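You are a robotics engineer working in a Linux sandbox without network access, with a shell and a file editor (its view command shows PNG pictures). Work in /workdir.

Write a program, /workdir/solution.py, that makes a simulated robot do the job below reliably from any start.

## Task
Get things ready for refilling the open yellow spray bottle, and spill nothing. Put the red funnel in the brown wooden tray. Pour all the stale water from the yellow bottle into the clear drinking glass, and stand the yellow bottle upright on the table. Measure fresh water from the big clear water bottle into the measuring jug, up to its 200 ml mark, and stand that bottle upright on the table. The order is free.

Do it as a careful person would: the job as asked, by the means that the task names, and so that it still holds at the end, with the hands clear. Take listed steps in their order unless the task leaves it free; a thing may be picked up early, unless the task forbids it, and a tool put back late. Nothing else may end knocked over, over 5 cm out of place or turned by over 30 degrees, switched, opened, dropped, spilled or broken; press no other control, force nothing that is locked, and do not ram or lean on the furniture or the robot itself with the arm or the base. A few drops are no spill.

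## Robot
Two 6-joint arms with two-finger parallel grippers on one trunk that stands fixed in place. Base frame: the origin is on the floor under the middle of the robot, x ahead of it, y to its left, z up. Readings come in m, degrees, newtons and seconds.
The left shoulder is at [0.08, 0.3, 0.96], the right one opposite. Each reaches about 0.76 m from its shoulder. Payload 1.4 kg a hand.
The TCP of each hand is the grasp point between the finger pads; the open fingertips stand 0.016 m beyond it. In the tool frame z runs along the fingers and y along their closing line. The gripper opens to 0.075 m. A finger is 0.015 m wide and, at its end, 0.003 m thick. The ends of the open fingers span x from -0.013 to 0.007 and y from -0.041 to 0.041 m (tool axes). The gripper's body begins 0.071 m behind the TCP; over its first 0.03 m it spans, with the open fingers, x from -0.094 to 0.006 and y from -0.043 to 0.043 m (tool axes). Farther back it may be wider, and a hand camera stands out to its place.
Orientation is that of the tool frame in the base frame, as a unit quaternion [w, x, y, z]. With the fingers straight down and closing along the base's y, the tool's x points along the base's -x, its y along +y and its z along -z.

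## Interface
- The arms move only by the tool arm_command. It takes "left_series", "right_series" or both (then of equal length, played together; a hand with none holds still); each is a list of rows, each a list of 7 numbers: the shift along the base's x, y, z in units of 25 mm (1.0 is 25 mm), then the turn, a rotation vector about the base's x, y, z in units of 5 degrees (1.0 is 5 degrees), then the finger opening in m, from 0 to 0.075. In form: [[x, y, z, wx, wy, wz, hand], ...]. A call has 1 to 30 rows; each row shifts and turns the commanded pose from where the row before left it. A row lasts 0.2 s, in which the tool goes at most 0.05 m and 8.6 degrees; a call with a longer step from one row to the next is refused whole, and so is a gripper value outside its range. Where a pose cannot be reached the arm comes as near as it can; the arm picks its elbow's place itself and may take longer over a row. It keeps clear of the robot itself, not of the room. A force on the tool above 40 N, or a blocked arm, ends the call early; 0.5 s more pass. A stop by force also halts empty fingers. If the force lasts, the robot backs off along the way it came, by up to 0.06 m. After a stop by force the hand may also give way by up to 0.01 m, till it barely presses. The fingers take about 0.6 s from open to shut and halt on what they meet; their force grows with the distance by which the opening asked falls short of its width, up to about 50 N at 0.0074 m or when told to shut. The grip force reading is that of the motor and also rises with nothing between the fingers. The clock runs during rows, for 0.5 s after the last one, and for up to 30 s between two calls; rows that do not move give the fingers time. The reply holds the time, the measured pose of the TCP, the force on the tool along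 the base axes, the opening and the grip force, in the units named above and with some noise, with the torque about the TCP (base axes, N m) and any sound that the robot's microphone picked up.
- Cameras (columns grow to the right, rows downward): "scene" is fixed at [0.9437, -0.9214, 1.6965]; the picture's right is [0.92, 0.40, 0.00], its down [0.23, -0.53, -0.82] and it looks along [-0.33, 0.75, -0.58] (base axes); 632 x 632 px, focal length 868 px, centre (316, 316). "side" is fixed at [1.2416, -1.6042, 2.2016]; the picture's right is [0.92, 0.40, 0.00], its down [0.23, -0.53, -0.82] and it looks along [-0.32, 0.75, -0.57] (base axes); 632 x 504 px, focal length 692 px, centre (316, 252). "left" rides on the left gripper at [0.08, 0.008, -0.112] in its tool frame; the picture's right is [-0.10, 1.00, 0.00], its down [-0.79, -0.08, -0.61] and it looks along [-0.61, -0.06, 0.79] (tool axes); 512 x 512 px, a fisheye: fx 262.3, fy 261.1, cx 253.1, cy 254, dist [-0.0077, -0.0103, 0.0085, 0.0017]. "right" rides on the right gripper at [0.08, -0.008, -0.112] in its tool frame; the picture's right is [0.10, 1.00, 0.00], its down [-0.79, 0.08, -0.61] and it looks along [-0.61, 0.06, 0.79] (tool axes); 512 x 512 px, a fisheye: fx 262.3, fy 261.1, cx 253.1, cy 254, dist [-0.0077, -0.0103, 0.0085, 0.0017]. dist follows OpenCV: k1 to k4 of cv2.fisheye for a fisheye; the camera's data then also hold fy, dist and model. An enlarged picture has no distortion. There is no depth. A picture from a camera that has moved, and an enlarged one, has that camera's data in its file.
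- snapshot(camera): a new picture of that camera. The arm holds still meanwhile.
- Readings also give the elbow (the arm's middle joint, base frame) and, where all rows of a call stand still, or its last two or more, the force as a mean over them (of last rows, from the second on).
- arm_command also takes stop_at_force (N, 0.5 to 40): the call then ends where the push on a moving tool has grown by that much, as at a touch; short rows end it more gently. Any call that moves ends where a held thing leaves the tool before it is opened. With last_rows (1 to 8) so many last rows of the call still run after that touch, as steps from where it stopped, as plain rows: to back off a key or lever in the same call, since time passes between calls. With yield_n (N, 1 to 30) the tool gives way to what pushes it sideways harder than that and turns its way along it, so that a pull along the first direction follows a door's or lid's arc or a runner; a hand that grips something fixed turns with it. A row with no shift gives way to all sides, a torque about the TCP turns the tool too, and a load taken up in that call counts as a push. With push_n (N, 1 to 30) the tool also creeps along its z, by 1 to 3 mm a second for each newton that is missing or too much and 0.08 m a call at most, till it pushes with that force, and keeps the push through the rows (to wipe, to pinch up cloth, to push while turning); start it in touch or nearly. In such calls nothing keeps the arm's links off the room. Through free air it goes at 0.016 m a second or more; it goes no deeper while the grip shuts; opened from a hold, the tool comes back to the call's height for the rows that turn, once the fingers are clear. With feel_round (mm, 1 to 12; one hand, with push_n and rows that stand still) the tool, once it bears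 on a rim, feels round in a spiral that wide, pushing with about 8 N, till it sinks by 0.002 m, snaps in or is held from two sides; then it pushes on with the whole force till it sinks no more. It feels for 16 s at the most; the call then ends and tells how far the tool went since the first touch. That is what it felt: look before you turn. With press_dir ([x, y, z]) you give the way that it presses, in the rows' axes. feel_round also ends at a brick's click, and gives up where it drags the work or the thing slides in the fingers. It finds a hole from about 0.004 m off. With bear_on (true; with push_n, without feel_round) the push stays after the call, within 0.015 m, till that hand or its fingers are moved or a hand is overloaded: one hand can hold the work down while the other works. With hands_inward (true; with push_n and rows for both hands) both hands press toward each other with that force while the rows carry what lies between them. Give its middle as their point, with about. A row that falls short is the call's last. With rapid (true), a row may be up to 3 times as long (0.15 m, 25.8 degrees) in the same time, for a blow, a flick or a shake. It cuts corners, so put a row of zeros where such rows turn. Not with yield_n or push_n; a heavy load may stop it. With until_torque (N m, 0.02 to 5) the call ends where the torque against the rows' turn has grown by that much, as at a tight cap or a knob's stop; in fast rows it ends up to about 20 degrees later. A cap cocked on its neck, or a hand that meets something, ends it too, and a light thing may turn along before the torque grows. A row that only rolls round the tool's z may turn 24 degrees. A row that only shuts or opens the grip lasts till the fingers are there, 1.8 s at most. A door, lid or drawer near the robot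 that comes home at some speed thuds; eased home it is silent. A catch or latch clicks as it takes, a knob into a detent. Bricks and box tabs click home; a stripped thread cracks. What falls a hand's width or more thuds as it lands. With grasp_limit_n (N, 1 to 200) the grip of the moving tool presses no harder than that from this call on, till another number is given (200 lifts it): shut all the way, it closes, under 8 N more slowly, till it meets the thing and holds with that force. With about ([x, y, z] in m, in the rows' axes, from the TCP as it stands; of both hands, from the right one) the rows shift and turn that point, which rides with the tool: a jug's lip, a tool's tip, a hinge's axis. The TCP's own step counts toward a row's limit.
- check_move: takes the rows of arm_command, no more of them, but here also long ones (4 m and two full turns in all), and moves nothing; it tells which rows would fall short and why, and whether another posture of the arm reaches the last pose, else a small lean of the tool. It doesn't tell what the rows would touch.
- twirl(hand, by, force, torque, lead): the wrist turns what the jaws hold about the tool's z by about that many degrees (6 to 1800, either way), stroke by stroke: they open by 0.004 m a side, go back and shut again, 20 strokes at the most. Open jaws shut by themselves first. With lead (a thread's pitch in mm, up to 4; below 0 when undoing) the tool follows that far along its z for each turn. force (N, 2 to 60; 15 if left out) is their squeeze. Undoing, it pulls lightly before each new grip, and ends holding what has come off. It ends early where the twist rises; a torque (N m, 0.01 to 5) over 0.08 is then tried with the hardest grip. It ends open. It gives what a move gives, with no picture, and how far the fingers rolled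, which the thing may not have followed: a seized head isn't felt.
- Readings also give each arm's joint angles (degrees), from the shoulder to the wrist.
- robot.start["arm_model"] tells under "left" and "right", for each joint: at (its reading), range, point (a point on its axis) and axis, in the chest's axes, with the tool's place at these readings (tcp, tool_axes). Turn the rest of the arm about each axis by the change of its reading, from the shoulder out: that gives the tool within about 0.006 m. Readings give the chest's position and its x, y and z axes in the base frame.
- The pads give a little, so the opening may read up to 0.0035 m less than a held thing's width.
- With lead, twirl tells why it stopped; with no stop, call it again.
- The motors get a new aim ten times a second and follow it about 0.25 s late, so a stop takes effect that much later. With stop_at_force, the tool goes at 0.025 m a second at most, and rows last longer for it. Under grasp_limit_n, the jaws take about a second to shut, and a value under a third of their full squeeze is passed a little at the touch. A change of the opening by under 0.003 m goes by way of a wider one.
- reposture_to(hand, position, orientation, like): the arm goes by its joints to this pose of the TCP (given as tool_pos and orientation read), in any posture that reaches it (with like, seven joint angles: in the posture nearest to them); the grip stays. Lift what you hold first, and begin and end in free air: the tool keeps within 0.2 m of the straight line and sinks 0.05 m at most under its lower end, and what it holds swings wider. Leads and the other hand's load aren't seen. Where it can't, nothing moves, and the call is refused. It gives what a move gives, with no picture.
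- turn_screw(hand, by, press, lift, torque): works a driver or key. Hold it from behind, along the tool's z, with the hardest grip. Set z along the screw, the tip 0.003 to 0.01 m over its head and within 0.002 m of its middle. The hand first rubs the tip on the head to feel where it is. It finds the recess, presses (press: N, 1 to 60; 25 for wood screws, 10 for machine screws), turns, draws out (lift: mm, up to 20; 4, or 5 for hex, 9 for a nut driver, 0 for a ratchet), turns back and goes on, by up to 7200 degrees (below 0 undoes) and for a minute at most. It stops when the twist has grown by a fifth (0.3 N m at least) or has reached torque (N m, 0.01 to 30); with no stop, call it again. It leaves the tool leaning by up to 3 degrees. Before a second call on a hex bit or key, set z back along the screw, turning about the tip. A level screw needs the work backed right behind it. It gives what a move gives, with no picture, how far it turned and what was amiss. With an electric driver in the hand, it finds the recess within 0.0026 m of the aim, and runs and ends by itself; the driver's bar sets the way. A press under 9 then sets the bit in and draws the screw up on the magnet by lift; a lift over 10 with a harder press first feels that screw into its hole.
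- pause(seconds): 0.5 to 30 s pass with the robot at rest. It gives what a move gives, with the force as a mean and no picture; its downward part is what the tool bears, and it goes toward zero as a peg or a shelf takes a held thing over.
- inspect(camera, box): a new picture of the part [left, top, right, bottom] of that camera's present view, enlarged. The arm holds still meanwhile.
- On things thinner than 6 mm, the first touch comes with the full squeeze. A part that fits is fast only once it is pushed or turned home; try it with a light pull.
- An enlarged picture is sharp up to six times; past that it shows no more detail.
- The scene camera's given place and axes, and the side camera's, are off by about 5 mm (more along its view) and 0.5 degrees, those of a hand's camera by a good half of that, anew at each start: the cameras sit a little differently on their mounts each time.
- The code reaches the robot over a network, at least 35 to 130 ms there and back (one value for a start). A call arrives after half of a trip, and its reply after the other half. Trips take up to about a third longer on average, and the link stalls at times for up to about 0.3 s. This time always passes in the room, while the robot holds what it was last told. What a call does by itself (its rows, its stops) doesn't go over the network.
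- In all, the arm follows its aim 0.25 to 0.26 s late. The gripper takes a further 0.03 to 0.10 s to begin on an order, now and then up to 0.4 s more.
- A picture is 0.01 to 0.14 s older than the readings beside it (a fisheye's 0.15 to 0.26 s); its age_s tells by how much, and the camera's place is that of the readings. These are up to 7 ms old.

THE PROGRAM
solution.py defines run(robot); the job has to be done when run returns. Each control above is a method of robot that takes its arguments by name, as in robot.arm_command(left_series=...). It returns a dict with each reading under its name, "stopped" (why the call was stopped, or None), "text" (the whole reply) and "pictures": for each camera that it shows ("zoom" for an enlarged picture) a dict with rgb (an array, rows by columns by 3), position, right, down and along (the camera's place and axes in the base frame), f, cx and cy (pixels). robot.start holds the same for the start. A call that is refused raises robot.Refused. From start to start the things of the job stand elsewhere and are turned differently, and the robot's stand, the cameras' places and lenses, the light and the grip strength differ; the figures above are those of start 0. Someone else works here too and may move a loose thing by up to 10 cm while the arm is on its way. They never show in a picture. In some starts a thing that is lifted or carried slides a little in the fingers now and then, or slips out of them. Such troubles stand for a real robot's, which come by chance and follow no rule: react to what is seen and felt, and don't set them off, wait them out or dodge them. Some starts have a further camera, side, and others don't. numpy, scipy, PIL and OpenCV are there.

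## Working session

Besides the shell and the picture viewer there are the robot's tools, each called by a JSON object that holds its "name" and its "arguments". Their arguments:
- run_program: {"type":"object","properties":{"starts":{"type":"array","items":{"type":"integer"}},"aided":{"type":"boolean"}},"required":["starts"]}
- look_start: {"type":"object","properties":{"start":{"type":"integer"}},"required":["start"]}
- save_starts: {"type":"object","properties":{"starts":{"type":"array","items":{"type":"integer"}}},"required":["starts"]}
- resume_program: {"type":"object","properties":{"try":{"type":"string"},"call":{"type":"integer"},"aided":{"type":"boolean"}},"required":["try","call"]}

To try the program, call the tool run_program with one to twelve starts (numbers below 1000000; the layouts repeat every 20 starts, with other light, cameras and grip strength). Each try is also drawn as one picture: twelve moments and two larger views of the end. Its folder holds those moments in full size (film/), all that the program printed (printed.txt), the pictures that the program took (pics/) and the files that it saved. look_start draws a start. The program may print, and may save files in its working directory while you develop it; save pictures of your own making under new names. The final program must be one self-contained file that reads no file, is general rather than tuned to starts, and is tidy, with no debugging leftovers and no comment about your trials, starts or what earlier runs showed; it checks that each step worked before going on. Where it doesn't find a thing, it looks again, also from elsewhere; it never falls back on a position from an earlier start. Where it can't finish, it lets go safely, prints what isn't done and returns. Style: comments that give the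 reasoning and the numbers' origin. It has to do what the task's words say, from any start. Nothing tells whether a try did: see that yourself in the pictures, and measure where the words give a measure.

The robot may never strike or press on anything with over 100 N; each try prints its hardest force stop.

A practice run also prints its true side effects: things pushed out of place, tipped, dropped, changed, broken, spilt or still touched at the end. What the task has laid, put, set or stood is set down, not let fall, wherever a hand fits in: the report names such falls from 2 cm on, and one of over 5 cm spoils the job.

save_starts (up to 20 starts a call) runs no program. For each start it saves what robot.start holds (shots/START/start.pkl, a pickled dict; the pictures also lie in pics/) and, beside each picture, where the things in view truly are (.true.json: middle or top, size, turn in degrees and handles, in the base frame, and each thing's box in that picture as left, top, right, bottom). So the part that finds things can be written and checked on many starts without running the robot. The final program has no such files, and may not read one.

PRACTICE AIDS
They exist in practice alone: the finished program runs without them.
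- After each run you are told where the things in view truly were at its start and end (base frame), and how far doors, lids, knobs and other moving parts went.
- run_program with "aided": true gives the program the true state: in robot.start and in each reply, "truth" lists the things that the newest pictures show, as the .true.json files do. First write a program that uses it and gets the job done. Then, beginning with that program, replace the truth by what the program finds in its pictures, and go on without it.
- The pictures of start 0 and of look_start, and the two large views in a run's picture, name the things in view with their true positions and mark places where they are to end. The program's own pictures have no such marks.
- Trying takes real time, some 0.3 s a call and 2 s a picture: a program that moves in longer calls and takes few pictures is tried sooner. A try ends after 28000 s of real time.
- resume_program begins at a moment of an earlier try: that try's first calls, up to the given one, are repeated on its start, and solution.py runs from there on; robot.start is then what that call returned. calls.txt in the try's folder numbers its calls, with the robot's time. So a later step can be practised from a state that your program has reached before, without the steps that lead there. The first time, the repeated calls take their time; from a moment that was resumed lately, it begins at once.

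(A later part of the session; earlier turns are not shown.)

{"name": "run_program", "arguments": {"starts": [132,133,134,135,136,137,138,139,140,141,142,143]}}

```text
start 132: the program ran to its end; ended at 622 s after 482 calls; force stops 0; side effects: none; picture: runs/035_start132/film.png
truly, at the start (base frame, m): funnel middle [0.321, -0.093, 0.782], turned 2.0 degrees; tray top [0.68, 0.04, 0.759], turned -90.0 degrees; yellow spray bottle middle [0.599, 0.266, 0.827], turned 106.0 degrees; tumbler middle [0.226, 0.169, 0.796], turned 52.0 degrees; pine table top [0.528, 0.25, 0.75], turned -90.0 degrees; big water bottle middle [0.421, -0.266, 0.908], turned 17.0 degrees; measuring jug middle [0.415, 0.126, 0.822], turned -20.0 degrees; sponge middle [0.51, 0.45, 0.766]; paper towel middle [0.579, -0.349, 0.757], its own corners [[0.492, -0.284, 0.754], [0.491, -0.286, 0.755], [0.685, -0.329, 0.757], [0.685, -0.328, 0.756]], 54% lying open; paper towel middle [0.578, -0.347, 0.755], its own corners [[0.491, -0.283, 0.752], [0.491, -0.283, 0.753], [0.684, -0.326, 0.755], [0.684, -0.326, 0.755]], 54% lying open; paper towel middle [0.587, -0.335, 0.752], its own corners [[0.525, -0.273, 0.752], [0.525, -0.274, 0.752], [0.672, -0.313, 0.752], [0.672, -0.313, 0.751]], 55% lying open; paper towel middle [0.586, -0.333, 0.751], its own corners [[0.526, -0.271, 0.75], [0.526, -0.271, 0.751], [0.67, -0.311, 0.751], [0.67, -0.311, 0.75]], 54% lying open; paper towel middle [0.592, -0.346, 0.754], its own corners [[0.518, -0.28, 0.754], [0.518, -0.28, 0.755], [0.69, -0.327, 0.754], [0.69, -0.327, 0.753]], 54% lying open; paper towel middle [0.594, -0.344, 0.753], its own corners [[0.522, -0.275, 0.753], [0.522, -0.275, 0.753], [0.692, -0.33, 0.751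], [0.692, -0.329, 0.75]], 54% lying open; teaspoon middle [0.505, 0.59, 0.757], turned -82.0 degrees; hand mirror middle [0.64, 0.53, 0.756], turned -86.0 degrees
truly, at the end (base frame, m): funnel middle [0.674, -0.023, 0.791], turned -59.0 degrees; tray top [0.68, 0.04, 0.759], turned -90.0 degrees; yellow spray bottle middle [0.604, 0.265, 0.827], turned 104.0 degrees; tumbler middle [0.226, 0.169, 0.796], turned 52.0 degrees; pine table top [0.528, 0.25, 0.75], turned -90.0 degrees; big water bottle middle [0.421, -0.27, 0.908], turned 15.0 degrees; measuring jug middle [0.415, 0.126, 0.822], turned -20.0 degrees
truly, parts that move: blue sprayer trigger turns from 0 (shut) to 24 (open) degrees: -0 at the start, -0 to -0 on the way, -0 at the end; blue sprayer nozzle turns from 0 (shut) to 180 (open) degrees: 180 at the start, 180 to 180 on the way, 180 at the end; yellow sprayer trigger turns from 0 (shut) to 24 (open) degrees: -0 at the start, -0 to -0 on the way, -0 at the end; yellow sprayer nozzle turns from 0 (shut) to 180 (open) degrees: 180 at the start, 180 to 180 on the way, 180 at the end; kitchen scale tare button slides from 0 (shut) to 2 (open) mm: -0 at the start, -0 to -0 on the way, -0 at the end
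Done: putting the funnel in the tray.
Done: emptying the yellow bottle into the glass and standing it up.
Done: measuring 200 ml into the jug and standing the big bottle up.
The jug holds about 198 ml.

start 133: the program ran to its end; ended at 615 s after 508 calls; force stops 0; side effects: none; picture: runs/035_start133/film.png
truly, at the start (base frame, m): funnel middle [0.327, -0.161, 0.782], turned -164.0 degrees; tray top [0.78, -0.06, 0.759], turned -90.0 degrees; yellow spray bottle middle [0.562, 0.225, 0.827], turned -156.0 degrees; tumbler middle [0.433, 0.159, 0.796], turned -115.0 degrees; pine table top [0.628, 0.15, 0.75], turned -90.0 degrees; big water bottle middle [0.45, -0.33, 0.908], turned -64.0 degrees; measuring jug middle [0.543, -0.08, 0.822], turned 83.0 degrees; sponge middle [0.61, 0.35, 0.766]; teaspoon middle [0.605, 0.49, 0.757], turned -82.0 degrees; hand mirror middle [0.74, 0.43, 0.756], turned -86.0 degrees; paper towel middle [0.686, -0.433, 0.751], its own corners [[0.626, -0.371, 0.75], [0.626, -0.371, 0.751], [0.77, -0.411, 0.751], [0.77, -0.411, 0.75]], 54% lying open; paper towel middle [0.678, -0.447, 0.755], its own corners [[0.591, -0.383, 0.752], [0.591, -0.383, 0.753], [0.784, -0.426, 0.755], [0.784, -0.426, 0.755]], 54% lying open; paper towel middle [0.679, -0.449, 0.757], its own corners [[0.592, -0.384, 0.754], [0.591, -0.386, 0.755], [0.785, -0.429, 0.757], [0.785, -0.428, 0.756]], 54% lying open; paper towel middle [0.687, -0.435, 0.752], its own corners [[0.625, -0.373, 0.752], [0.625, -0.374, 0.752], [0.772, -0.413, 0.752], [0.772, -0.413, 0.751]], 55% lying open; paper towel middle [0.692, -0.446, 0.754], its own corners [[0.618, -0.38, 0.754], [0.618, -0.38, 0.755], [0.79, -0.427, 0.754], [0.79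, -0.427, 0.753]], 54% lying open; paper towel middle [0.694, -0.444, 0.753], its own corners [[0.622, -0.375, 0.753], [0.622, -0.375, 0.753], [0.792, -0.43, 0.751], [0.792, -0.429, 0.75]], 54% lying open
truly, at the end (base frame, m): funnel middle [0.736, -0.115, 0.791], turned 166.0 degrees; tray top [0.78, -0.06, 0.759], turned -90.0 degrees; yellow spray bottle middle [0.566, 0.225, 0.827], turned -156.0 degrees; tumbler middle [0.433, 0.159, 0.796], turned -115.0 degrees; pine table top [0.628, 0.15, 0.75], turned -90.0 degrees; big water bottle middle [0.445, -0.331, 0.908], turned -75.0 degrees; measuring jug middle [0.543, -0.08, 0.822], turned 83.0 degrees
truly, parts that move: blue sprayer nozzle turns from 0 (shut) to 180 (open) degrees: 180 at the start, 180 to 180 on the way, 180 at the end; blue sprayer trigger turns from 0 (shut) to 24 (open) degrees: -0 at the start, -0 to -0 on the way, -0 at the end; yellow sprayer trigger turns from 0 (shut) to 24 (open) degrees: -0 at the start, -0 to -0 on the way, -0 at the end; yellow sprayer nozzle turns from 0 (shut) to 180 (open) degrees: 180 at the start, 180 to 180 on the way, 180 at the end; kitchen scale tare button slides from 0 (shut) to 2 (open) mm: -0 at the start, -0 to -0 on the way, -0 at the end
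Done: putting the funnel in the tray.
Done: emptying the yellow bottle into the glass and standing it up.
Done: measuring 200 ml into the jug and standing the big bottle up.
The jug holds about 201 ml.

start 134: the program ran to its end; ended at 614 s after 540 calls; force stops 0; side effects: none; picture: runs/035_start134/film.png
truly, at the start (base frame, m): funnel middle [0.22, -0.121, 0.782], turned 74.0 degrees; tray top [0.68, -0.01, 0.759], turned -90.0 degrees; yellow spray bottle middle [0.421, 0.214, 0.827], turned -29.0 degrees; tumbler middle [0.236, 0.152, 0.796], turned -40.0 degrees; pine table top [0.528, 0.2, 0.75], turned -90.0 degrees; big water bottle middle [0.367, -0.242, 0.908], turned -15.0 degrees; measuring jug middle [0.444, -0.063, 0.822], turned -101.0 degrees; paper towel middle [0.579, -0.399, 0.757], its own corners [[0.492, -0.334, 0.754], [0.491, -0.336, 0.755], [0.685, -0.379, 0.757], [0.685, -0.378, 0.756]], 54% lying open; paper towel middle [0.578, -0.397, 0.755], its own corners [[0.491, -0.333, 0.752], [0.491, -0.333, 0.753], [0.684, -0.376, 0.755], [0.684, -0.376, 0.755]], 54% lying open; paper towel middle [0.586, -0.383, 0.751], its own corners [[0.526, -0.321, 0.75], [0.526, -0.321, 0.751], [0.67, -0.361, 0.751], [0.67, -0.361, 0.75]], 54% lying open; paper towel middle [0.587, -0.385, 0.752], its own corners [[0.525, -0.323, 0.752], [0.525, -0.324, 0.752], [0.672, -0.363, 0.752], [0.672, -0.363, 0.751]], 55% lying open; paper towel middle [0.592, -0.396, 0.754], its own corners [[0.518, -0.33, 0.754], [0.518, -0.33, 0.755], [0.69, -0.377, 0.754], [0.69, -0.377, 0.753]], 54% lying open; paper towel middle [0.594, -0.394, 0.753], its own corners [[0.522, -0.325, 0.753], [0.522, -0.325, 0.753], [0.692, -0.38, 0.751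], [0.692, -0.379, 0.75]], 54% lying open; sponge middle [0.51, 0.4, 0.766]; teaspoon middle [0.505, 0.54, 0.757], turned -82.0 degrees; bottle cap middle [0.75, -0.25, 0.759], turned -90.0 degrees
truly, at the end (base frame, m): funnel middle [0.664, 0.046, 0.791], turned -170.0 degrees; tray top [0.68, -0.01, 0.759], turned -90.0 degrees; yellow spray bottle middle [0.423, 0.211, 0.827], turned -29.0 degrees; tumbler middle [0.236, 0.152, 0.796], turned -40.0 degrees; pine table top [0.528, 0.2, 0.75], turned -90.0 degrees; big water bottle middle [0.367, -0.247, 0.908], turned -14.0 degrees; measuring jug middle [0.444, -0.063, 0.822], turned -101.0 degrees
truly, parts that move: blue sprayer nozzle turns from 0 (shut) to 180 (open) degrees: 180 at the start, 180 to 180 on the way, 180 at the end; blue sprayer trigger turns from 0 (shut) to 24 (open) degrees: -0 at the start, -0 to -0 on the way, -0 at the end; yellow sprayer nozzle turns from 0 (shut) to 180 (open) degrees: 180 at the start, 180 to 180 on the way, 180 at the end; yellow sprayer trigger turns from 0 (shut) to 24 (open) degrees: -0 at the start, -0 to -0 on the way, -0 at the end
Done: putting the funnel in the tray.
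Done: emptying the yellow bottle into the glass and standing it up.
Done: measuring 200 ml into the jug and standing the big bottle up.
The jug holds about 199 ml.

start 135: the program ran to its end; ended at 649 s after 537 calls; force stops 0; side effects: none; picture: runs/035_start135/film.png
truly, at the start (base frame, m): funnel middle [0.328, -0.085, 0.782], turned 168.0 degrees; tray top [0.68, 0.04, 0.759], turned -90.0 degrees; yellow spray bottle middle [0.601, 0.296, 0.827], turned -116.0 degrees; tumbler middle [0.297, 0.147, 0.796], turned 92.0 degrees; pine table top [0.528, 0.25, 0.75], turned -90.0 degrees; big water bottle middle [0.389, -0.231, 0.908], turned 35.0 degrees; measuring jug middle [0.458, 0.073, 0.822], turned 179.0 degrees; paper towel middle [0.579, -0.349, 0.757], its own corners [[0.492, -0.284, 0.754], [0.491, -0.286, 0.755], [0.685, -0.329, 0.757], [0.685, -0.328, 0.756]], 54% lying open; paper towel middle [0.578, -0.347, 0.755], its own corners [[0.491, -0.283, 0.752], [0.491, -0.283, 0.753], [0.684, -0.326, 0.755], [0.684, -0.326, 0.755]], 54% lying open; paper towel middle [0.587, -0.335, 0.752], its own corners [[0.525, -0.273, 0.752], [0.525, -0.274, 0.752], [0.672, -0.313, 0.752], [0.672, -0.313, 0.751]], 55% lying open; paper towel middle [0.586, -0.333, 0.751], its own corners [[0.526, -0.271, 0.75], [0.526, -0.271, 0.751], [0.67, -0.311, 0.751], [0.67, -0.311, 0.75]], 54% lying open; paper towel middle [0.592, -0.346, 0.754], its own corners [[0.518, -0.28, 0.754], [0.518, -0.28, 0.755], [0.69, -0.327, 0.754], [0.69, -0.327, 0.753]], 54% lying open; paper towel middle [0.594, -0.344, 0.753], its own corners [[0.522, -0.275, 0.753], [0.522, -0.275, 0.753], [0.692, -0.33, 0.751], [0.692, -0.329, 0.75]], 54% lying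 open; sponge middle [0.51, 0.45, 0.766]; bottle cap middle [0.75, -0.2, 0.759], turned -90.0 degrees; teaspoon middle [0.505, 0.59, 0.757], turned -82.0 degrees
truly, at the end (base frame, m): funnel middle [0.67, -0.015, 0.791], turned 91.0 degrees; tray top [0.68, 0.04, 0.759], turned -90.0 degrees; yellow spray bottle middle [0.607, 0.294, 0.827], turned -111.0 degrees; tumbler middle [0.297, 0.147, 0.796], turned 92.0 degrees; pine table top [0.528, 0.25, 0.75], turned -90.0 degrees; big water bottle middle [0.392, -0.234, 0.908], turned 30.0 degrees; measuring jug middle [0.458, 0.073, 0.822], turned 179.0 degrees
truly, parts that move: blue sprayer nozzle turns from 0 (shut) to 180 (open) degrees: 180 at the start, 180 to 180 on the way, 180 at the end; blue sprayer trigger turns from 0 (shut) to 24 (open) degrees: -0 at the start, -0 to -0 on the way, -0 at the end; yellow sprayer trigger turns from 0 (shut) to 24 (open) degrees: -0 at the start, -0 to -0 on the way, -0 at the end; yellow sprayer nozzle turns from 0 (shut) to 180 (open) degrees: 180 at the start, 180 to 180 on the way, 180 at the end
Planning anew: the funnel did not stay in place.
Done: putting the funnel in the tray.
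Done: emptying the yellow bottle into the glass and standing it up.
Done: measuring 200 ml into the jug and standing the big bottle up.
The jug holds about 203 ml.

start 136: the program did not end by itself; ended at 25 s after 17 calls; force stops 0; side effects: none; picture: runs/035_start136/film.png
truly, at the start (base frame, m): funnel middle [0.23, 0.039, 0.782], turned -94.0 degrees; tray top [0.68, 0.04, 0.759], turned -90.0 degrees; yellow spray bottle middle [0.491, 0.29, 0.827], turned 2.0 degrees; tumbler middle [0.281, 0.204, 0.796], turned 127.0 degrees; pine table top [0.528, 0.25, 0.75], turned -90.0 degrees; big water bottle middle [0.318, -0.132, 0.908], turned 177.0 degrees; measuring jug middle [0.465, -0.002, 0.822], turned -109.0 degrees; sponge middle [0.51, 0.45, 0.766]; paper towel middle [0.579, -0.349, 0.757], its own corners [[0.492, -0.284, 0.754], [0.491, -0.286, 0.755], [0.685, -0.329, 0.757], [0.685, -0.328, 0.756]], 54% lying open; paper towel middle [0.578, -0.347, 0.755], its own corners [[0.491, -0.283, 0.752], [0.491, -0.283, 0.753], [0.684, -0.326, 0.755], [0.684, -0.326, 0.755]], 54% lying open; paper towel middle [0.586, -0.333, 0.751], its own corners [[0.526, -0.271, 0.75], [0.526, -0.271, 0.751], [0.67, -0.311, 0.751], [0.67, -0.311, 0.75]], 54% lying open; paper towel middle [0.587, -0.335, 0.752], its own corners [[0.525, -0.273, 0.752], [0.525, -0.274, 0.752], [0.672, -0.313, 0.752], [0.672, -0.313, 0.751]], 55% lying open; paper towel middle [0.592, -0.346, 0.754], its own corners [[0.518, -0.28, 0.754], [0.518, -0.28, 0.755], [0.69, -0.327, 0.754], [0.69, -0.327, 0.753]], 54% lying open; paper towel middle [0.594, -0.344, 0.753], its own corners [[0.522, -0.275, 0.753], [0.522, -0.275, 0.753], [0.692, -0.33, 0.751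], [0.692, -0.329, 0.75]], 54% lying open; teaspoon middle [0.505, 0.59, 0.757], turned -82.0 degrees; hand mirror middle [0.64, 0.53, 0.756], turned -86.0 degrees
truly, at the end (base frame, m): funnel middle [0.23, 0.039, 0.782], turned -94.0 degrees; tray top [0.68, 0.04, 0.759], turned -90.0 degrees; yellow spray bottle middle [0.491, 0.29, 0.827], turned 2.0 degrees; tumbler middle [0.281, 0.204, 0.796], turned 127.0 degrees; pine table top [0.528, 0.25, 0.75], turned -90.0 degrees; big water bottle middle [0.318, -0.132, 0.908], turned 177.0 degrees; measuring jug middle [0.465, -0.002, 0.822], turned -109.0 degrees

start 137: the program ran to its end; ended at 655 s after 519 calls; force stops 0; side effects: none; picture: runs/035_start137/film.png
truly, at the start (base frame, m): funnel middle [0.432, 0.031, 0.782], turned -46.0 degrees; tray top [0.735, 0.368, 0.759], turned -45.0 degrees; yellow spray bottle middle [0.395, 0.442, 0.827], turned -151.0 degrees; tumbler middle [0.341, 0.163, 0.796], turned -161.0 degrees; pine table top [0.479, 0.409, 0.75], turned -45.0 degrees; big water bottle middle [0.742, 0.018, 0.908], turned -161.0 degrees; measuring jug middle [0.576, 0.213, 0.822], turned -148.0 degrees; sponge middle [0.325, 0.537, 0.766]; wooden tray middle [0.735, 0.368, 0.781], turned -45.0 degrees; teaspoon middle [0.223, 0.633, 0.757], turned -37.0 degrees; hand mirror middle [0.361, 0.686, 0.756], turned -41.0 degrees
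truly, at the end (base frame, m): funnel middle [0.694, 0.397, 0.791], turned -33.0 degrees; tray top [0.735, 0.368, 0.759], turned -45.0 degrees; yellow spray bottle middle [0.401, 0.445, 0.827], turned -153.0 degrees; tumbler middle [0.341, 0.163, 0.796], turned -161.0 degrees; pine table top [0.479, 0.409, 0.75], turned -45.0 degrees; big water bottle middle [0.744, 0.02, 0.908], turned -170.0 degrees; measuring jug middle [0.576, 0.213, 0.822], turned -147.0 degrees; sponge middle [0.325, 0.537, 0.766]
truly, parts that move: blue sprayer nozzle turns from 0 (shut) to 180 (open) degrees: 180 at the start, 180 to 180 on the way, 180 at the end; blue sprayer trigger turns from 0 (shut) to 24 (open) degrees: -0 at the start, -0 to -0 on the way, -0 at the end; yellow sprayer nozzle turns from 0 (shut) to 180 (open) degrees: 180 at the start, 180 to 180 on the way, 180 at the end; yellow sprayer trigger turns from 0 (shut) to 24 (open) degrees: -0 at the start, -0 to -0 on the way, -0 at the end
Planning anew: the funnel did not stay in place.
Done: putting the funnel in the tray.
Done: emptying the yellow bottle into the glass and standing it up.
Done: measuring 200 ml into the jug and standing the big bottle up.
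The jug holds about 200 ml.

start 138: the program ran to its end; ended at 621 s after 497 calls; force stops 0; side effects: none; picture: runs/035_start138/film.png
truly, at the start (base frame, m): funnel middle [0.312, 0.015, 0.782], turned -70.0 degrees; tray top [0.68, 0.04, 0.759], turned -90.0 degrees; yellow spray bottle middle [0.502, 0.194, 0.827], turned 110.0 degrees; tumbler middle [0.367, 0.196, 0.796], turned -48.0 degrees; pine table top [0.528, 0.25, 0.75], turned -90.0 degrees; big water bottle middle [0.408, -0.165, 0.908], turned 53.0 degrees; measuring jug middle [0.471, 0.038, 0.822], turned 91.0 degrees; sponge middle [0.51, 0.45, 0.766]; paper towel middle [0.579, -0.349, 0.757], its own corners [[0.492, -0.284, 0.754], [0.491, -0.286, 0.755], [0.685, -0.329, 0.757], [0.685, -0.328, 0.756]], 54% lying open; paper towel middle [0.578, -0.347, 0.755], its own corners [[0.491, -0.283, 0.752], [0.491, -0.283, 0.753], [0.684, -0.326, 0.755], [0.684, -0.326, 0.755]], 54% lying open; paper towel middle [0.586, -0.333, 0.751], its own corners [[0.526, -0.271, 0.75], [0.526, -0.271, 0.751], [0.67, -0.311, 0.751], [0.67, -0.311, 0.75]], 54% lying open; paper towel middle [0.587, -0.335, 0.752], its own corners [[0.525, -0.273, 0.752], [0.525, -0.274, 0.752], [0.672, -0.313, 0.752], [0.672, -0.313, 0.751]], 55% lying open; paper towel middle [0.592, -0.346, 0.754], its own corners [[0.518, -0.28, 0.754], [0.518, -0.28, 0.755], [0.69, -0.327, 0.754], [0.69, -0.327, 0.753]], 54% lying open; paper towel middle [0.594, -0.344, 0.753], its own corners [[0.522, -0.275, 0.753], [0.522, -0.275, 0.753], [0.692, -0.33, 0.751], [0.692, -0.329, 0.75]], 54% lying open; teaspoon middle [0.505, 0.59, 0.757], turned -82.0 degrees; hand mirror middle [0.64, 0.53, 0.756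], turned -86.0 degrees
truly, at the end (base frame, m): funnel middle [0.645, 0.093, 0.791], turned -61.0 degrees; tray top [0.68, 0.04, 0.759], turned -90.0 degrees; yellow spray bottle middle [0.505, 0.194, 0.827], turned 109.0 degrees; tumbler middle [0.367, 0.196, 0.796], turned -48.0 degrees; pine table top [0.528, 0.25, 0.75], turned -90.0 degrees; big water bottle middle [0.409, -0.172, 0.908], turned 57.0 degrees; measuring jug middle [0.471, 0.038, 0.822], turned 91.0 degrees
truly, parts that move: blue sprayer nozzle turns from 0 (shut) to 180 (open) degrees: 180 at the start, 180 to 180 on the way, 180 at the end; blue sprayer trigger turns from 0 (shut) to 24 (open) degrees: -0 at the start, -0 to -0 on the way, -0 at the end; yellow sprayer nozzle turns from 0 (shut) to 180 (open) degrees: 180 at the start, 180 to 180 on the way, 180 at the end; yellow sprayer trigger turns from 0 (shut) to 24 (open) degrees: -0 at the start, -0 to -0 on the way, -0 at the end
Done: putting the funnel in the tray.
Done: emptying the yellow bottle into the glass and standing it up.
Done: measuring 200 ml into the jug and standing the big bottle up.
The jug holds about 196 ml.

start 139: the program ran to its end; ended at 723 s after 567 calls; force stops 0; side effects: none; picture: runs/035_start139/film.png
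truly, at the start (base frame, m): funnel middle [0.38, -0.05, 0.782], turned -76.0 degrees; tray top [0.73, 0.09, 0.759], turned -90.0 degrees; yellow spray bottle middle [0.656, 0.332, 0.827], turned 11.0 degrees; tumbler middle [0.31, 0.2, 0.796], turned 175.0 degrees; pine table top [0.578, 0.3, 0.75], turned -90.0 degrees; big water bottle middle [0.472, -0.161, 0.908], turned -98.0 degrees; measuring jug middle [0.474, 0.146, 0.822], turned 9.0 degrees; paper towel middle [0.629, -0.299, 0.757], its own corners [[0.542, -0.234, 0.754], [0.541, -0.236, 0.755], [0.735, -0.279, 0.757], [0.735, -0.278, 0.756]], 54% lying open; paper towel middle [0.628, -0.297, 0.755], its own corners [[0.541, -0.233, 0.752], [0.541, -0.233, 0.753], [0.734, -0.276, 0.755], [0.734, -0.276, 0.755]], 54% lying open; paper towel middle [0.636, -0.283, 0.751], its own corners [[0.576, -0.221, 0.75], [0.576, -0.221, 0.751], [0.72, -0.261, 0.751], [0.72, -0.261, 0.75]], 54% lying open; paper towel middle [0.637, -0.285, 0.752], its own corners [[0.575, -0.223, 0.752], [0.575, -0.224, 0.752], [0.722, -0.263, 0.752], [0.722, -0.263, 0.751]], 55% lying open; paper towel middle [0.642, -0.296, 0.754], its own corners [[0.568, -0.23, 0.754], [0.568, -0.23, 0.755], [0.74, -0.277, 0.754], [0.74, -0.277, 0.753]], 54% lying open; paper towel middle [0.644, -0.294, 0.753], its own corners [[0.572, -0.225, 0.753], [0.572, -0.225, 0.753], [0.742, -0.28, 0.751], [0.742, -0.279, 0.75]], 54% lying open; sponge middle [0.56, 0.5, 0.766]; teaspoon middle [0.555, 0.64, 0.757], turned -82.0 degrees; hand mirror middle [0.69, 0.58, 0.756], turned -86.0 degrees
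truly, at the end (base frame, m): funnel middle [0.696, 0.144, 0.791], turned -69.0 degrees; tray top [0.73, 0.09, 0.759], turned -90.0 degrees; yellow spray bottle middle [0.666, 0.336, 0.827], turned 12.0 degrees; tumbler middle [0.31, 0.2, 0.796], turned 175.0 degrees; pine table top [0.578, 0.3, 0.75], turned -90.0 degrees; big water bottle middle [0.475, -0.166, 0.908], turned -93.0 degrees; measuring jug middle [0.474, 0.146, 0.822], turned 9.0 degrees
truly, parts that move: blue sprayer nozzle turns from 0 (shut) to 180 (open) degrees: 180 at the start, 180 to 180 on the way, 180 at the end; blue sprayer trigger turns from 0 (shut) to 24 (open) degrees: -0 at the start, -0 to -0 on the way, -0 at the end; yellow sprayer nozzle turns from 0 (shut) to 180 (open) degrees: 180 at the start, 180 to 180 on the way, 180 at the end; yellow sprayer trigger turns from 0 (shut) to 24 (open) degrees: -0 at the start, -0 to -0 on the way, -0 at the end
Trouble: the yellow bottle slides in the fingers.
Done: putting the funnel in the tray.
Done: emptying the yellow bottle into the glass and standing it up.
Done: measuring 200 ml into the jug and standing the big bottle up.
The jug holds about 198 ml.

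start 140: the program ran to its end; ended at 553 s after 457 calls; force stops 0; side effects: none; picture: runs/035_start140/film.png
truly, at the start (base frame, m): funnel middle [0.504, -0.174, 0.782], turned -6.0 degrees; tray top [0.735, 0.156, 0.759], turned -45.0 degrees; yellow spray bottle middle [0.42, 0.148, 0.827], turned -4.0 degrees; tumbler middle [0.445, -0.064, 0.796], turned -44.0 degrees; pine table top [0.479, 0.197, 0.75], turned -45.0 degrees; big water bottle middle [0.643, -0.218, 0.908], turned 45.0 degrees; measuring jug middle [0.611, -0.003, 0.822], turned -45.0 degrees; sponge middle [0.325, 0.325, 0.766]; hand mirror middle [0.361, 0.474, 0.756], turned -41.0 degrees; teaspoon middle [0.223, 0.421, 0.757], turned -37.0 degrees; yellow sprayer nozzle middle [0.42, 0.527, 0.764], turned to 180.0 degrees (shut 0.0, open 180.0); yellow sprayer trigger middle [0.404, 0.543, 0.787], turned to -0.0 degrees (shut 0.0, open 24.0); spray head middle [0.358, 0.59, 0.823], turned 135.0 degrees; blue sprayer trigger middle [0.772, 0.377, 0.903], turned to -0.0 degrees (shut 0.0, open 24.0); wooden tray middle [0.735, 0.156, 0.781], turned -45.0 degrees; blue sprayer nozzle middle [0.769, 0.381, 0.935], turned to 180.0 degrees (shut 0.0, open 180.0)
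truly, at the end (base frame, m): funnel middle [0.691, 0.194, 0.791], turned 15.0 degrees; tray top [0.735, 0.156, 0.759], turned -45.0 degrees; yellow spray bottle middle [0.421, 0.153, 0.827], turned -3.0 degrees; tumbler middle [0.445, -0.064, 0.796], turned -44.0 degrees; pine table top [0.479, 0.197, 0.75], turned -45.0 degrees; big water bottle middle [0.649, -0.219, 0.908], turned 48.0 degrees; measuring jug middle [0.611, -0.003, 0.822], turned -45.0 degrees; sponge middle [0.325, 0.325, 0.766]; teaspoon middle [0.223, 0.421, 0.757], turned -37.0 degrees; hand mirror middle [0.361, 0.474, 0.756], turned -41.0 degrees
truly, parts that move: yellow sprayer nozzle turns from 0 (shut) to 180 (open) degrees: 180 at the start, 180 to 180 on the way, 180 at the end; yellow sprayer trigger turns from 0 (shut) to 24 (open) degrees: -0 at the start, -0 to -0 on the way, -0 at the end; blue sprayer trigger turns from 0 (shut) to 24 (open) degrees: -0 at the start, -0 to -0 on the way, -0 at the end; blue sprayer nozzle turns from 0 (shut) to 180 (open) degrees: 180 at the start, 180 to 180 on the way, 180 at the end
Done: putting the funnel in the tray.
Done: emptying the yellow bottle into the glass and standing it up.
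Done: measuring 200 ml into the jug and standing the big bottle up.
The jug holds about 197 ml.

start 141: the program ran to its end; ended at 594 s after 502 calls; force stops 0; side effects: none; picture: runs/035_start141/film.png
truly, at the start (base frame, m): funnel middle [0.324, 0.103, 0.782], turned 10.0 degrees; tray top [0.78, 0.14, 0.759], turned -90.0 degrees; yellow spray bottle middle [0.564, 0.36, 0.827], turned 10.0 degrees; tumbler middle [0.333, 0.213, 0.796], turned -99.0 degrees; pine table top [0.628, 0.35, 0.75], turned -90.0 degrees; big water bottle middle [0.465, -0.09, 0.908], turned -143.0 degrees; measuring jug middle [0.58, 0.115, 0.822], turned -90.0 degrees; paper towel middle [0.679, -0.249, 0.757], its own corners [[0.592, -0.184, 0.754], [0.591, -0.186, 0.755], [0.785, -0.229, 0.757], [0.785, -0.228, 0.756]], 54% lying open; paper towel middle [0.678, -0.247, 0.755], its own corners [[0.591, -0.183, 0.752], [0.591, -0.183, 0.753], [0.784, -0.226, 0.755], [0.784, -0.226, 0.755]], 54% lying open; paper towel middle [0.686, -0.233, 0.751], its own corners [[0.626, -0.171, 0.75], [0.626, -0.171, 0.751], [0.77, -0.211, 0.751], [0.77, -0.211, 0.75]], 54% lying open; paper towel middle [0.687, -0.235, 0.752], its own corners [[0.625, -0.173, 0.752], [0.625, -0.174, 0.752], [0.772, -0.213, 0.752], [0.772, -0.213, 0.751]], 55% lying open; paper towel middle [0.692, -0.246, 0.754], its own corners [[0.618, -0.18, 0.754], [0.618, -0.18, 0.755], [0.79, -0.227, 0.754], [0.79, -0.227, 0.753]], 54% lying open; paper towel middle [0.694, -0.244, 0.753], its own corners [[0.622, -0.175, 0.753], [0.622, -0.175, 0.753], [0.792, -0.23, 0.751], [0.792, -0.229, 0.75]], 54% lying open; sponge middle [0.61, 0.55, 0.766]; wooden tray middle [0.78, 0.14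, 0.781], turned -90.0 degrees; teaspoon middle [0.605, 0.69, 0.757], turned -82.0 degrees
truly, at the end (base frame, m): funnel middle [0.749, 0.225, 0.791], turned -48.0 degrees; tray top [0.78, 0.14, 0.759], turned -90.0 degrees; yellow spray bottle middle [0.57, 0.363, 0.827], turned 10.0 degrees; tumbler middle [0.333, 0.213, 0.796], turned -99.0 degrees; pine table top [0.628, 0.35, 0.75], turned -90.0 degrees; big water bottle middle [0.467, -0.095, 0.908], turned -144.0 degrees; measuring jug middle [0.58, 0.115, 0.822], turned -90.0 degrees
truly, parts that move: blue sprayer nozzle turns from 0 (shut) to 180 (open) degrees: 180 at the start, 180 to 180 on the way, 180 at the end; blue sprayer trigger turns from 0 (shut) to 24 (open) degrees: -0 at the start, -0 to -0 on the way, -0 at the end; yellow sprayer nozzle turns from 0 (shut) to 180 (open) degrees: 180 at the start, 180 to 180 on the way, 180 at the end; yellow sprayer trigger turns from 0 (shut) to 24 (open) degrees: -0 at the start, -0 to -0 on the way, -0 at the end
Done: putting the funnel in the tray.
Done: emptying the yellow bottle into the glass and standing it up.
Done: measuring 200 ml into the jug and standing the big bottle up.
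The jug holds about 196 ml.

start 142: the program ran to its end; ended at 573 s after 502 calls; force stops 0; side effects: none; picture: runs/035_start142/film.png
truly, at the start (base frame, m): funnel middle [0.371, 0.071, 0.782], turned -163.0 degrees; tray top [0.73, -0.01, 0.759], turned -90.0 degrees; yellow spray bottle middle [0.551, 0.177, 0.827], turned -161.0 degrees; tumbler middle [0.379, 0.249, 0.796], turned -55.0 degrees; pine table top [0.578, 0.2, 0.75], turned -90.0 degrees; big water bottle middle [0.609, -0.268, 0.908], turned -77.0 degrees; measuring jug middle [0.534, -0.085, 0.822], turned -81.0 degrees; sponge middle [0.56, 0.4, 0.766]; paper towel middle [0.628, -0.397, 0.755], its own corners [[0.541, -0.333, 0.752], [0.541, -0.333, 0.753], [0.734, -0.376, 0.755], [0.734, -0.376, 0.755]], 54% lying open; paper towel middle [0.629, -0.399, 0.757], its own corners [[0.542, -0.334, 0.754], [0.541, -0.336, 0.755], [0.735, -0.379, 0.757], [0.735, -0.378, 0.756]], 54% lying open; paper towel middle [0.636, -0.383, 0.751], its own corners [[0.576, -0.321, 0.75], [0.576, -0.321, 0.751], [0.72, -0.361, 0.751], [0.72, -0.361, 0.75]], 54% lying open; paper towel middle [0.637, -0.385, 0.752], its own corners [[0.575, -0.323, 0.752], [0.575, -0.324, 0.752], [0.722, -0.363, 0.752], [0.722, -0.363, 0.751]], 55% lying open; paper towel middle [0.642, -0.396, 0.754], its own corners [[0.568, -0.33, 0.754], [0.568, -0.33, 0.755], [0.74, -0.377, 0.754], [0.74, -0.377, 0.753]], 54% lying open; paper towel middle [0.644, -0.394, 0.753], its own corners [[0.572, -0.325, 0.753], [0.572, -0.325, 0.753], [0.742, -0.38, 0.751], [0.742, -0.379, 0.75]], 54% lying open; teaspoon middle [0.555, 0.54, 0.757], turned -82.0 degrees; hand mirror middle [0.69, 0.48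, 0.756], turned -86.0 degrees
truly, at the end (base frame, m): funnel middle [0.691, 0.047, 0.791], turned -132.0 degrees; tray top [0.73, -0.01, 0.759], turned -90.0 degrees; yellow spray bottle middle [0.554, 0.174, 0.827], turned -159.0 degrees; tumbler middle [0.379, 0.249, 0.796], turned -55.0 degrees; pine table top [0.578, 0.2, 0.75], turned -90.0 degrees; big water bottle middle [0.612, -0.269, 0.908], turned -71.0 degrees; measuring jug middle [0.534, -0.085, 0.822], turned -81.0 degrees
truly, parts that move: blue sprayer nozzle turns from 0 (shut) to 180 (open) degrees: 180 at the start, 180 to 180 on the way, 180 at the end; blue sprayer trigger turns from 0 (shut) to 24 (open) degrees: -0 at the start, -0 to -0 on the way, -0 at the end; yellow sprayer nozzle turns from 0 (shut) to 180 (open) degrees: 180 at the start, 180 to 180 on the way, 180 at the end; yellow sprayer trigger turns from 0 (shut) to 24 (open) degrees: -0 at the start, -0 to -0 on the way, -0 at the end
Done: putting the funnel in the tray.
Done: emptying the yellow bottle into the glass and standing it up.
Done: measuring 200 ml into the jug and standing the big bottle up.
The jug holds about 196 ml.

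start 143: the program ran to its end; ended at 646 s after 548 calls; force stops 0; side effects: none; picture: runs/035_start143/film.png
truly, at the start (base frame, m): funnel middle [0.312, 0.04, 0.782], turned -68.0 degrees; tray top [0.68, -0.01, 0.759], turned -90.0 degrees; yellow spray bottle middle [0.592, 0.25, 0.827], turned -8.0 degrees; tumbler middle [0.374, 0.209, 0.796], turned -92.0 degrees; pine table top [0.528, 0.2, 0.75], turned -90.0 degrees; big water bottle middle [0.37, -0.185, 0.908], turned 9.0 degrees; measuring jug middle [0.463, -0.01, 0.822], turned -82.0 degrees; sponge middle [0.51, 0.4, 0.766]; paper towel middle [0.578, -0.397, 0.755], its own corners [[0.491, -0.333, 0.752], [0.491, -0.333, 0.753], [0.684, -0.376, 0.755], [0.684, -0.376, 0.755]], 54% lying open; paper towel middle [0.579, -0.399, 0.757], its own corners [[0.492, -0.334, 0.754], [0.491, -0.336, 0.755], [0.685, -0.379, 0.757], [0.685, -0.378, 0.756]], 54% lying open; paper towel middle [0.586, -0.383, 0.751], its own corners [[0.526, -0.321, 0.75], [0.526, -0.321, 0.751], [0.67, -0.361, 0.751], [0.67, -0.361, 0.75]], 54% lying open; paper towel middle [0.587, -0.385, 0.752], its own corners [[0.525, -0.323, 0.752], [0.525, -0.324, 0.752], [0.672, -0.363, 0.752], [0.672, -0.363, 0.751]], 55% lying open; paper towel middle [0.592, -0.396, 0.754], its own corners [[0.518, -0.33, 0.754], [0.518, -0.33, 0.755], [0.69, -0.377, 0.754], [0.69, -0.377, 0.753]], 54% lying open; paper towel middle [0.594, -0.394, 0.753], its own corners [[0.522, -0.325, 0.753], [0.522, -0.325, 0.753], [0.692, -0.38, 0.751], [0.692, -0.379, 0.75]], 54% lying open; teaspoon middle [0.505, 0.54, 0.757], turned -82.0 degrees; hand mirror middle [0.64, 0.48, 0.756], turned -86.0 degrees
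truly, at the end (base frame, m): funnel middle [0.673, 0.045, 0.791], turned -23.0 degrees; tray top [0.68, -0.01, 0.759], turned -90.0 degrees; yellow spray bottle middle [0.598, 0.252, 0.827], turned -8.0 degrees; tumbler middle [0.374, 0.209, 0.796], turned -92.0 degrees; pine table top [0.528, 0.2, 0.75], turned -90.0 degrees; big water bottle middle [0.359, -0.182, 0.908], turned -15.0 degrees; measuring jug middle [0.463, -0.01, 0.822], turned -82.0 degrees
truly, parts that move: blue sprayer nozzle turns from 0 (shut) to 180 (open) degrees: 180 at the start, 180 to 180 on the way, 180 at the end; blue sprayer trigger turns from 0 (shut) to 24 (open) degrees: -0 at the start, -0 to -0 on the way, -0 at the end; yellow sprayer nozzle turns from 0 (shut) to 180 (open) degrees: 180 at the start, 180 to 180 on the way, 180 at the end; yellow sprayer trigger turns from 0 (shut) to 24 (open) degrees: -0 at the start, -0 to -0 on the way, -0 at the end
Done: putting the funnel in the tray.
Done: emptying the yellow bottle into the glass and standing it up.
Done: measuring 200 ml into the jug and standing the big bottle up.
The jug holds about 196 ml.
```

```bash
cd /workdir; ls -la --time-style=full-iso runs/035_start136 runs/035_start136/pics; cat runs/035_start136/printed.txt; cat runs/035_start136/calls.txt; echo; head -30 runs/035_start132/calls.txt | paste - - - ; ls -ld --time-style=full-iso runs/035_*; free -m; nproc; cat /sys/fs/cgroup/memory.max /sys/fs/cgroup/memory.events /sys/fs/cgroup/memory.peak 2>/dev/null; df -h /workdir /tmp
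```

```text
runs/035_start136:
total 920
drwxr-xr-x   4 agent agent   4096 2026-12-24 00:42:10.911735930 +0000 .
drwxr-xr-x 121 agent agent   4096 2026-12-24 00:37:53.803725086 +0000 ..
-rw-r--r--   1 agent agent    313 1970-01-01 00:00:00.000000000 +0000 calls.txt
drwxr-xr-x   2 agent agent   4096 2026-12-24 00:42:10.843735927 +0000 film
-rw-r--r--   1 agent agent 820698 1970-01-01 00:00:00.000000000 +0000 film.png
drwxr-xr-x   2 agent agent   4096 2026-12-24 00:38:31.973088788 +0000 pics
-rw-r--r--   1 agent agent      0 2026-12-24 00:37:18.896593220 +0000 printed.txt
-rw-r--r--   1 agent agent  97865 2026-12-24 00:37:18.255723586 +0000 solution.py

runs/035_start136/pics:
total 7096
drwxr-xr-x 2 agent agent   4096 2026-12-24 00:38:31.973088788 +0000 .
drwxr-xr-x 4 agent agent   4096 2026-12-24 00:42:10.911735930 +0000 ..
-rw-r--r-- 1 agent agent    277 1970-01-01 00:00:00.000000000 +0000 000_left.json
-rw-r--r-- 1 agent agent 281204 1970-01-01 00:00:00.000000000 +0000 000_left.png
-rw-r--r-- 1 agent agent    276 1970-01-01 00:00:00.000000000 +0000 000_right.json
-rw-r--r-- 1 agent agent 377354 1970-01-01 00:00:00.000000000 +0000 000_right.png
-rw-r--r-- 1 agent agent    194 1970-01-01 00:00:00.000000000 +0000 000_scene.json
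-rw-r--r-- 1 agent agent 527387 1970-01-01 00:00:00.000000000 +0000 000_scene.png
-rw-r--r-- 1 agent agent    197 1970-01-01 00:00:00.000000000 +0000 000_side.json
-rw-r--r-- 1 agent agent 445854 1970-01-01 00:00:00.000000000 +0000 000_side.png
-rw-r--r-- 1 agent agent    193 1970-01-01 00:00:00.000000000 +0000 007_scene.json
-rw-r--r-- 1 agent agent 523956 1970-01-01 00:00:00.000000000 +0000 007_scene.png
-rw-r--r-- 1 agent agent    197 1970-01-01 00:00:00.000000000 +0000 008_side.json
-rw-r--r-- 1 agent agent 441022 1970-01-01 00:00:00.000000000 +0000 008_side.png
-rw-r--r-- 1 agent agent    196 1970-01-01 00:00:00.000000000 +0000 009_zoom.json
-rw-r--r-- 1 agent agent 485727 1970-01-01 00:00:00.000000000 +0000 009_zoom.png
-rw-r--r-- 1 agent agent    199 1970-01-01 00:00:00.000000000 +0000 011_zoom.json
-rw-r--r-- 1 agent agent 383854 1970-01-01 00:00:00.000000000 +0000 011_zoom.png
-rw-r--r-- 1 agent agent    196 1970-01-01 00:00:00.000000000 +0000 012_zoom.json
-rw-r--r-- 1 agent agent 440069 1970-01-01 00:00:00.000000000 +0000 012_zoom.png
-rw-r--r-- 1 agent agent    199 1970-01-01 00:00:00.000000000 +0000 013_zoom.json
-rw-r--r-- 1 agent agent 363031 1970-01-01 00:00:00.000000000 +0000 013_zoom.png
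-rw-r--r-- 1 agent agent    195 1970-01-01 00:00:00.000000000 +0000 014_zoom.json
-rw-r--r-- 1 agent agent 482846 1970-01-01 00:00:00.000000000 +0000 014_zoom.png
-rw-r--r-- 1 agent agent    198 1970-01-01 00:00:00.000000000 +0000 015_zoom.json
-rw-r--r-- 1 agent agent 438447 1970-01-01 00:00:00.000000000 +0000 015_zoom.png
-rw-r--r-- 1 agent agent    195 1970-01-01 00:00:00.000000000 +0000 016_zoom.json
-rw-r--r-- 1 agent agent 454690 1970-01-01 00:00:00.000000000 +0000 016_zoom.png
-rw-r--r-- 1 agent agent    197 1970-01-01 00:00:00.000000000 +0000 017_zoom.json
-rw-r--r-- 1 agent agent 404982 1970-01-01 00:00:00.000000000 +0000 017_zoom.png
-rw-r--r-- 1 agent agent    194 1970-01-01 00:00:00.000000000 +0000 018_zoom.json
-rw-r--r-- 1 agent agent 443850 1970-01-01 00:00:00.000000000 +0000 018_zoom.png
-rw-r--r-- 1 agent agent    200 1970-01-01 00:00:00.000000000 +0000 019_zoom.json
-rw-r--r-- 1 agent agent 368067 1970-01-01 00:00:00.000000000 +0000 019_zoom.png
-rw-r--r-- 1 agent agent    273 1970-01-01 00:00:00.000000000 +0000 020_left.json
-rw-r--r-- 1 agent agent 296251 1970-01-01 00:00:00.000000000 +0000 020_left.png
1 3.2 s arm_command
2 6.4 s arm_command
3 9.2 s arm_command
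4 12.0 s arm_command
5 12.0 s snapshot
6 12.2 s snapshot
7 22.9 s inspect
8 23.1 s inspect
9 23.1 s inspect
10 23.2 s inspect
11 23.4 s inspect
12 23.4 s inspect
13 23.5 s inspect
14 23.6 s inspect
15 23.7 s inspect
16 23.8 s inspect
17 24.5 s snapshot

1 3.2 s arm_command	2 6.5 s arm_command	3 9.3 s arm_command
4 12.2 s arm_command	5 12.5 s snapshot	6 12.7 s snapshot
7 22.2 s inspect	8 22.4 s inspect	9 22.5 s inspect
10 22.7 s inspect	11 22.9 s inspect	12 23.1 s inspect
13 23.2 s inspect	14 23.4 s inspect	15 23.6 s inspect
16 23.7 s inspect	17 24.5 s snapshot	18 25.5 s snapshot
19 36.1 s arm_command	20 36.3 s snapshot	21 39.1 s arm_command
22 39.3 s snapshot	23 39.5 s snapshot	24 41.5 s arm_command
25 41.7 s snapshot	26 48.9 s snapshot	27 50.5 s arm_command
28 51.1 s snapshot	29 53.6 s snapshot	30 55.7 s arm_command
drwxr-xr-x 4 agent agent 4096 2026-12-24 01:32:36.963863564 +0000 runs/035_start132
drwxr-xr-x 4 agent agent 4096 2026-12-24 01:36:51.036236671 +0000 runs/035_start133
drwxr-xr-x 4 agent agent 4096 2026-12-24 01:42:36.367888846 +0000 runs/035_start134
drwxr-xr-x 4 agent agent 4096 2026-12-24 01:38:21.043878077 +0000 runs/035_start135
drwxr-xr-x 4 agent agent 4096 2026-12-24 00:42:10.911735930 +0000 runs/035_start136
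drwxr-xr-x 4 agent agent 4096 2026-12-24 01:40:33.383883659 +0000 runs/035_start137
drwxr-xr-x 4 agent agent 4096 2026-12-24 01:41:23.391885768 +0000 runs/035_start138
drwxr-xr-x 4 agent agent 4096 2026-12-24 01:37:55.027876979 +0000 runs/035_start139
drwxr-xr-x 4 agent agent 4096 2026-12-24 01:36:10.711872579 +0000 runs/035_start140
drwxr-xr-x 4 agent agent 4096 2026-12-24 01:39:16.127880400 +0000 runs/035_start141
drwxr-xr-x 4 agent agent 4096 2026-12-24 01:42:48.043889338 +0000 runs/035_start142
drwxr-xr-x 4 agent agent 4096 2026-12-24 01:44:09.143892759 +0000 runs/035_start143
               total        used        free      shared  buff/cache   available
Mem:            3984         316        3723          13         137        3668
Swap:              0           0           0
2
Filesystem      Size  Used Avail Use% Mounted on
/dev/vda        252G   19G   63G  24% /
/dev/vda        252G   19G   63G  24% /
```

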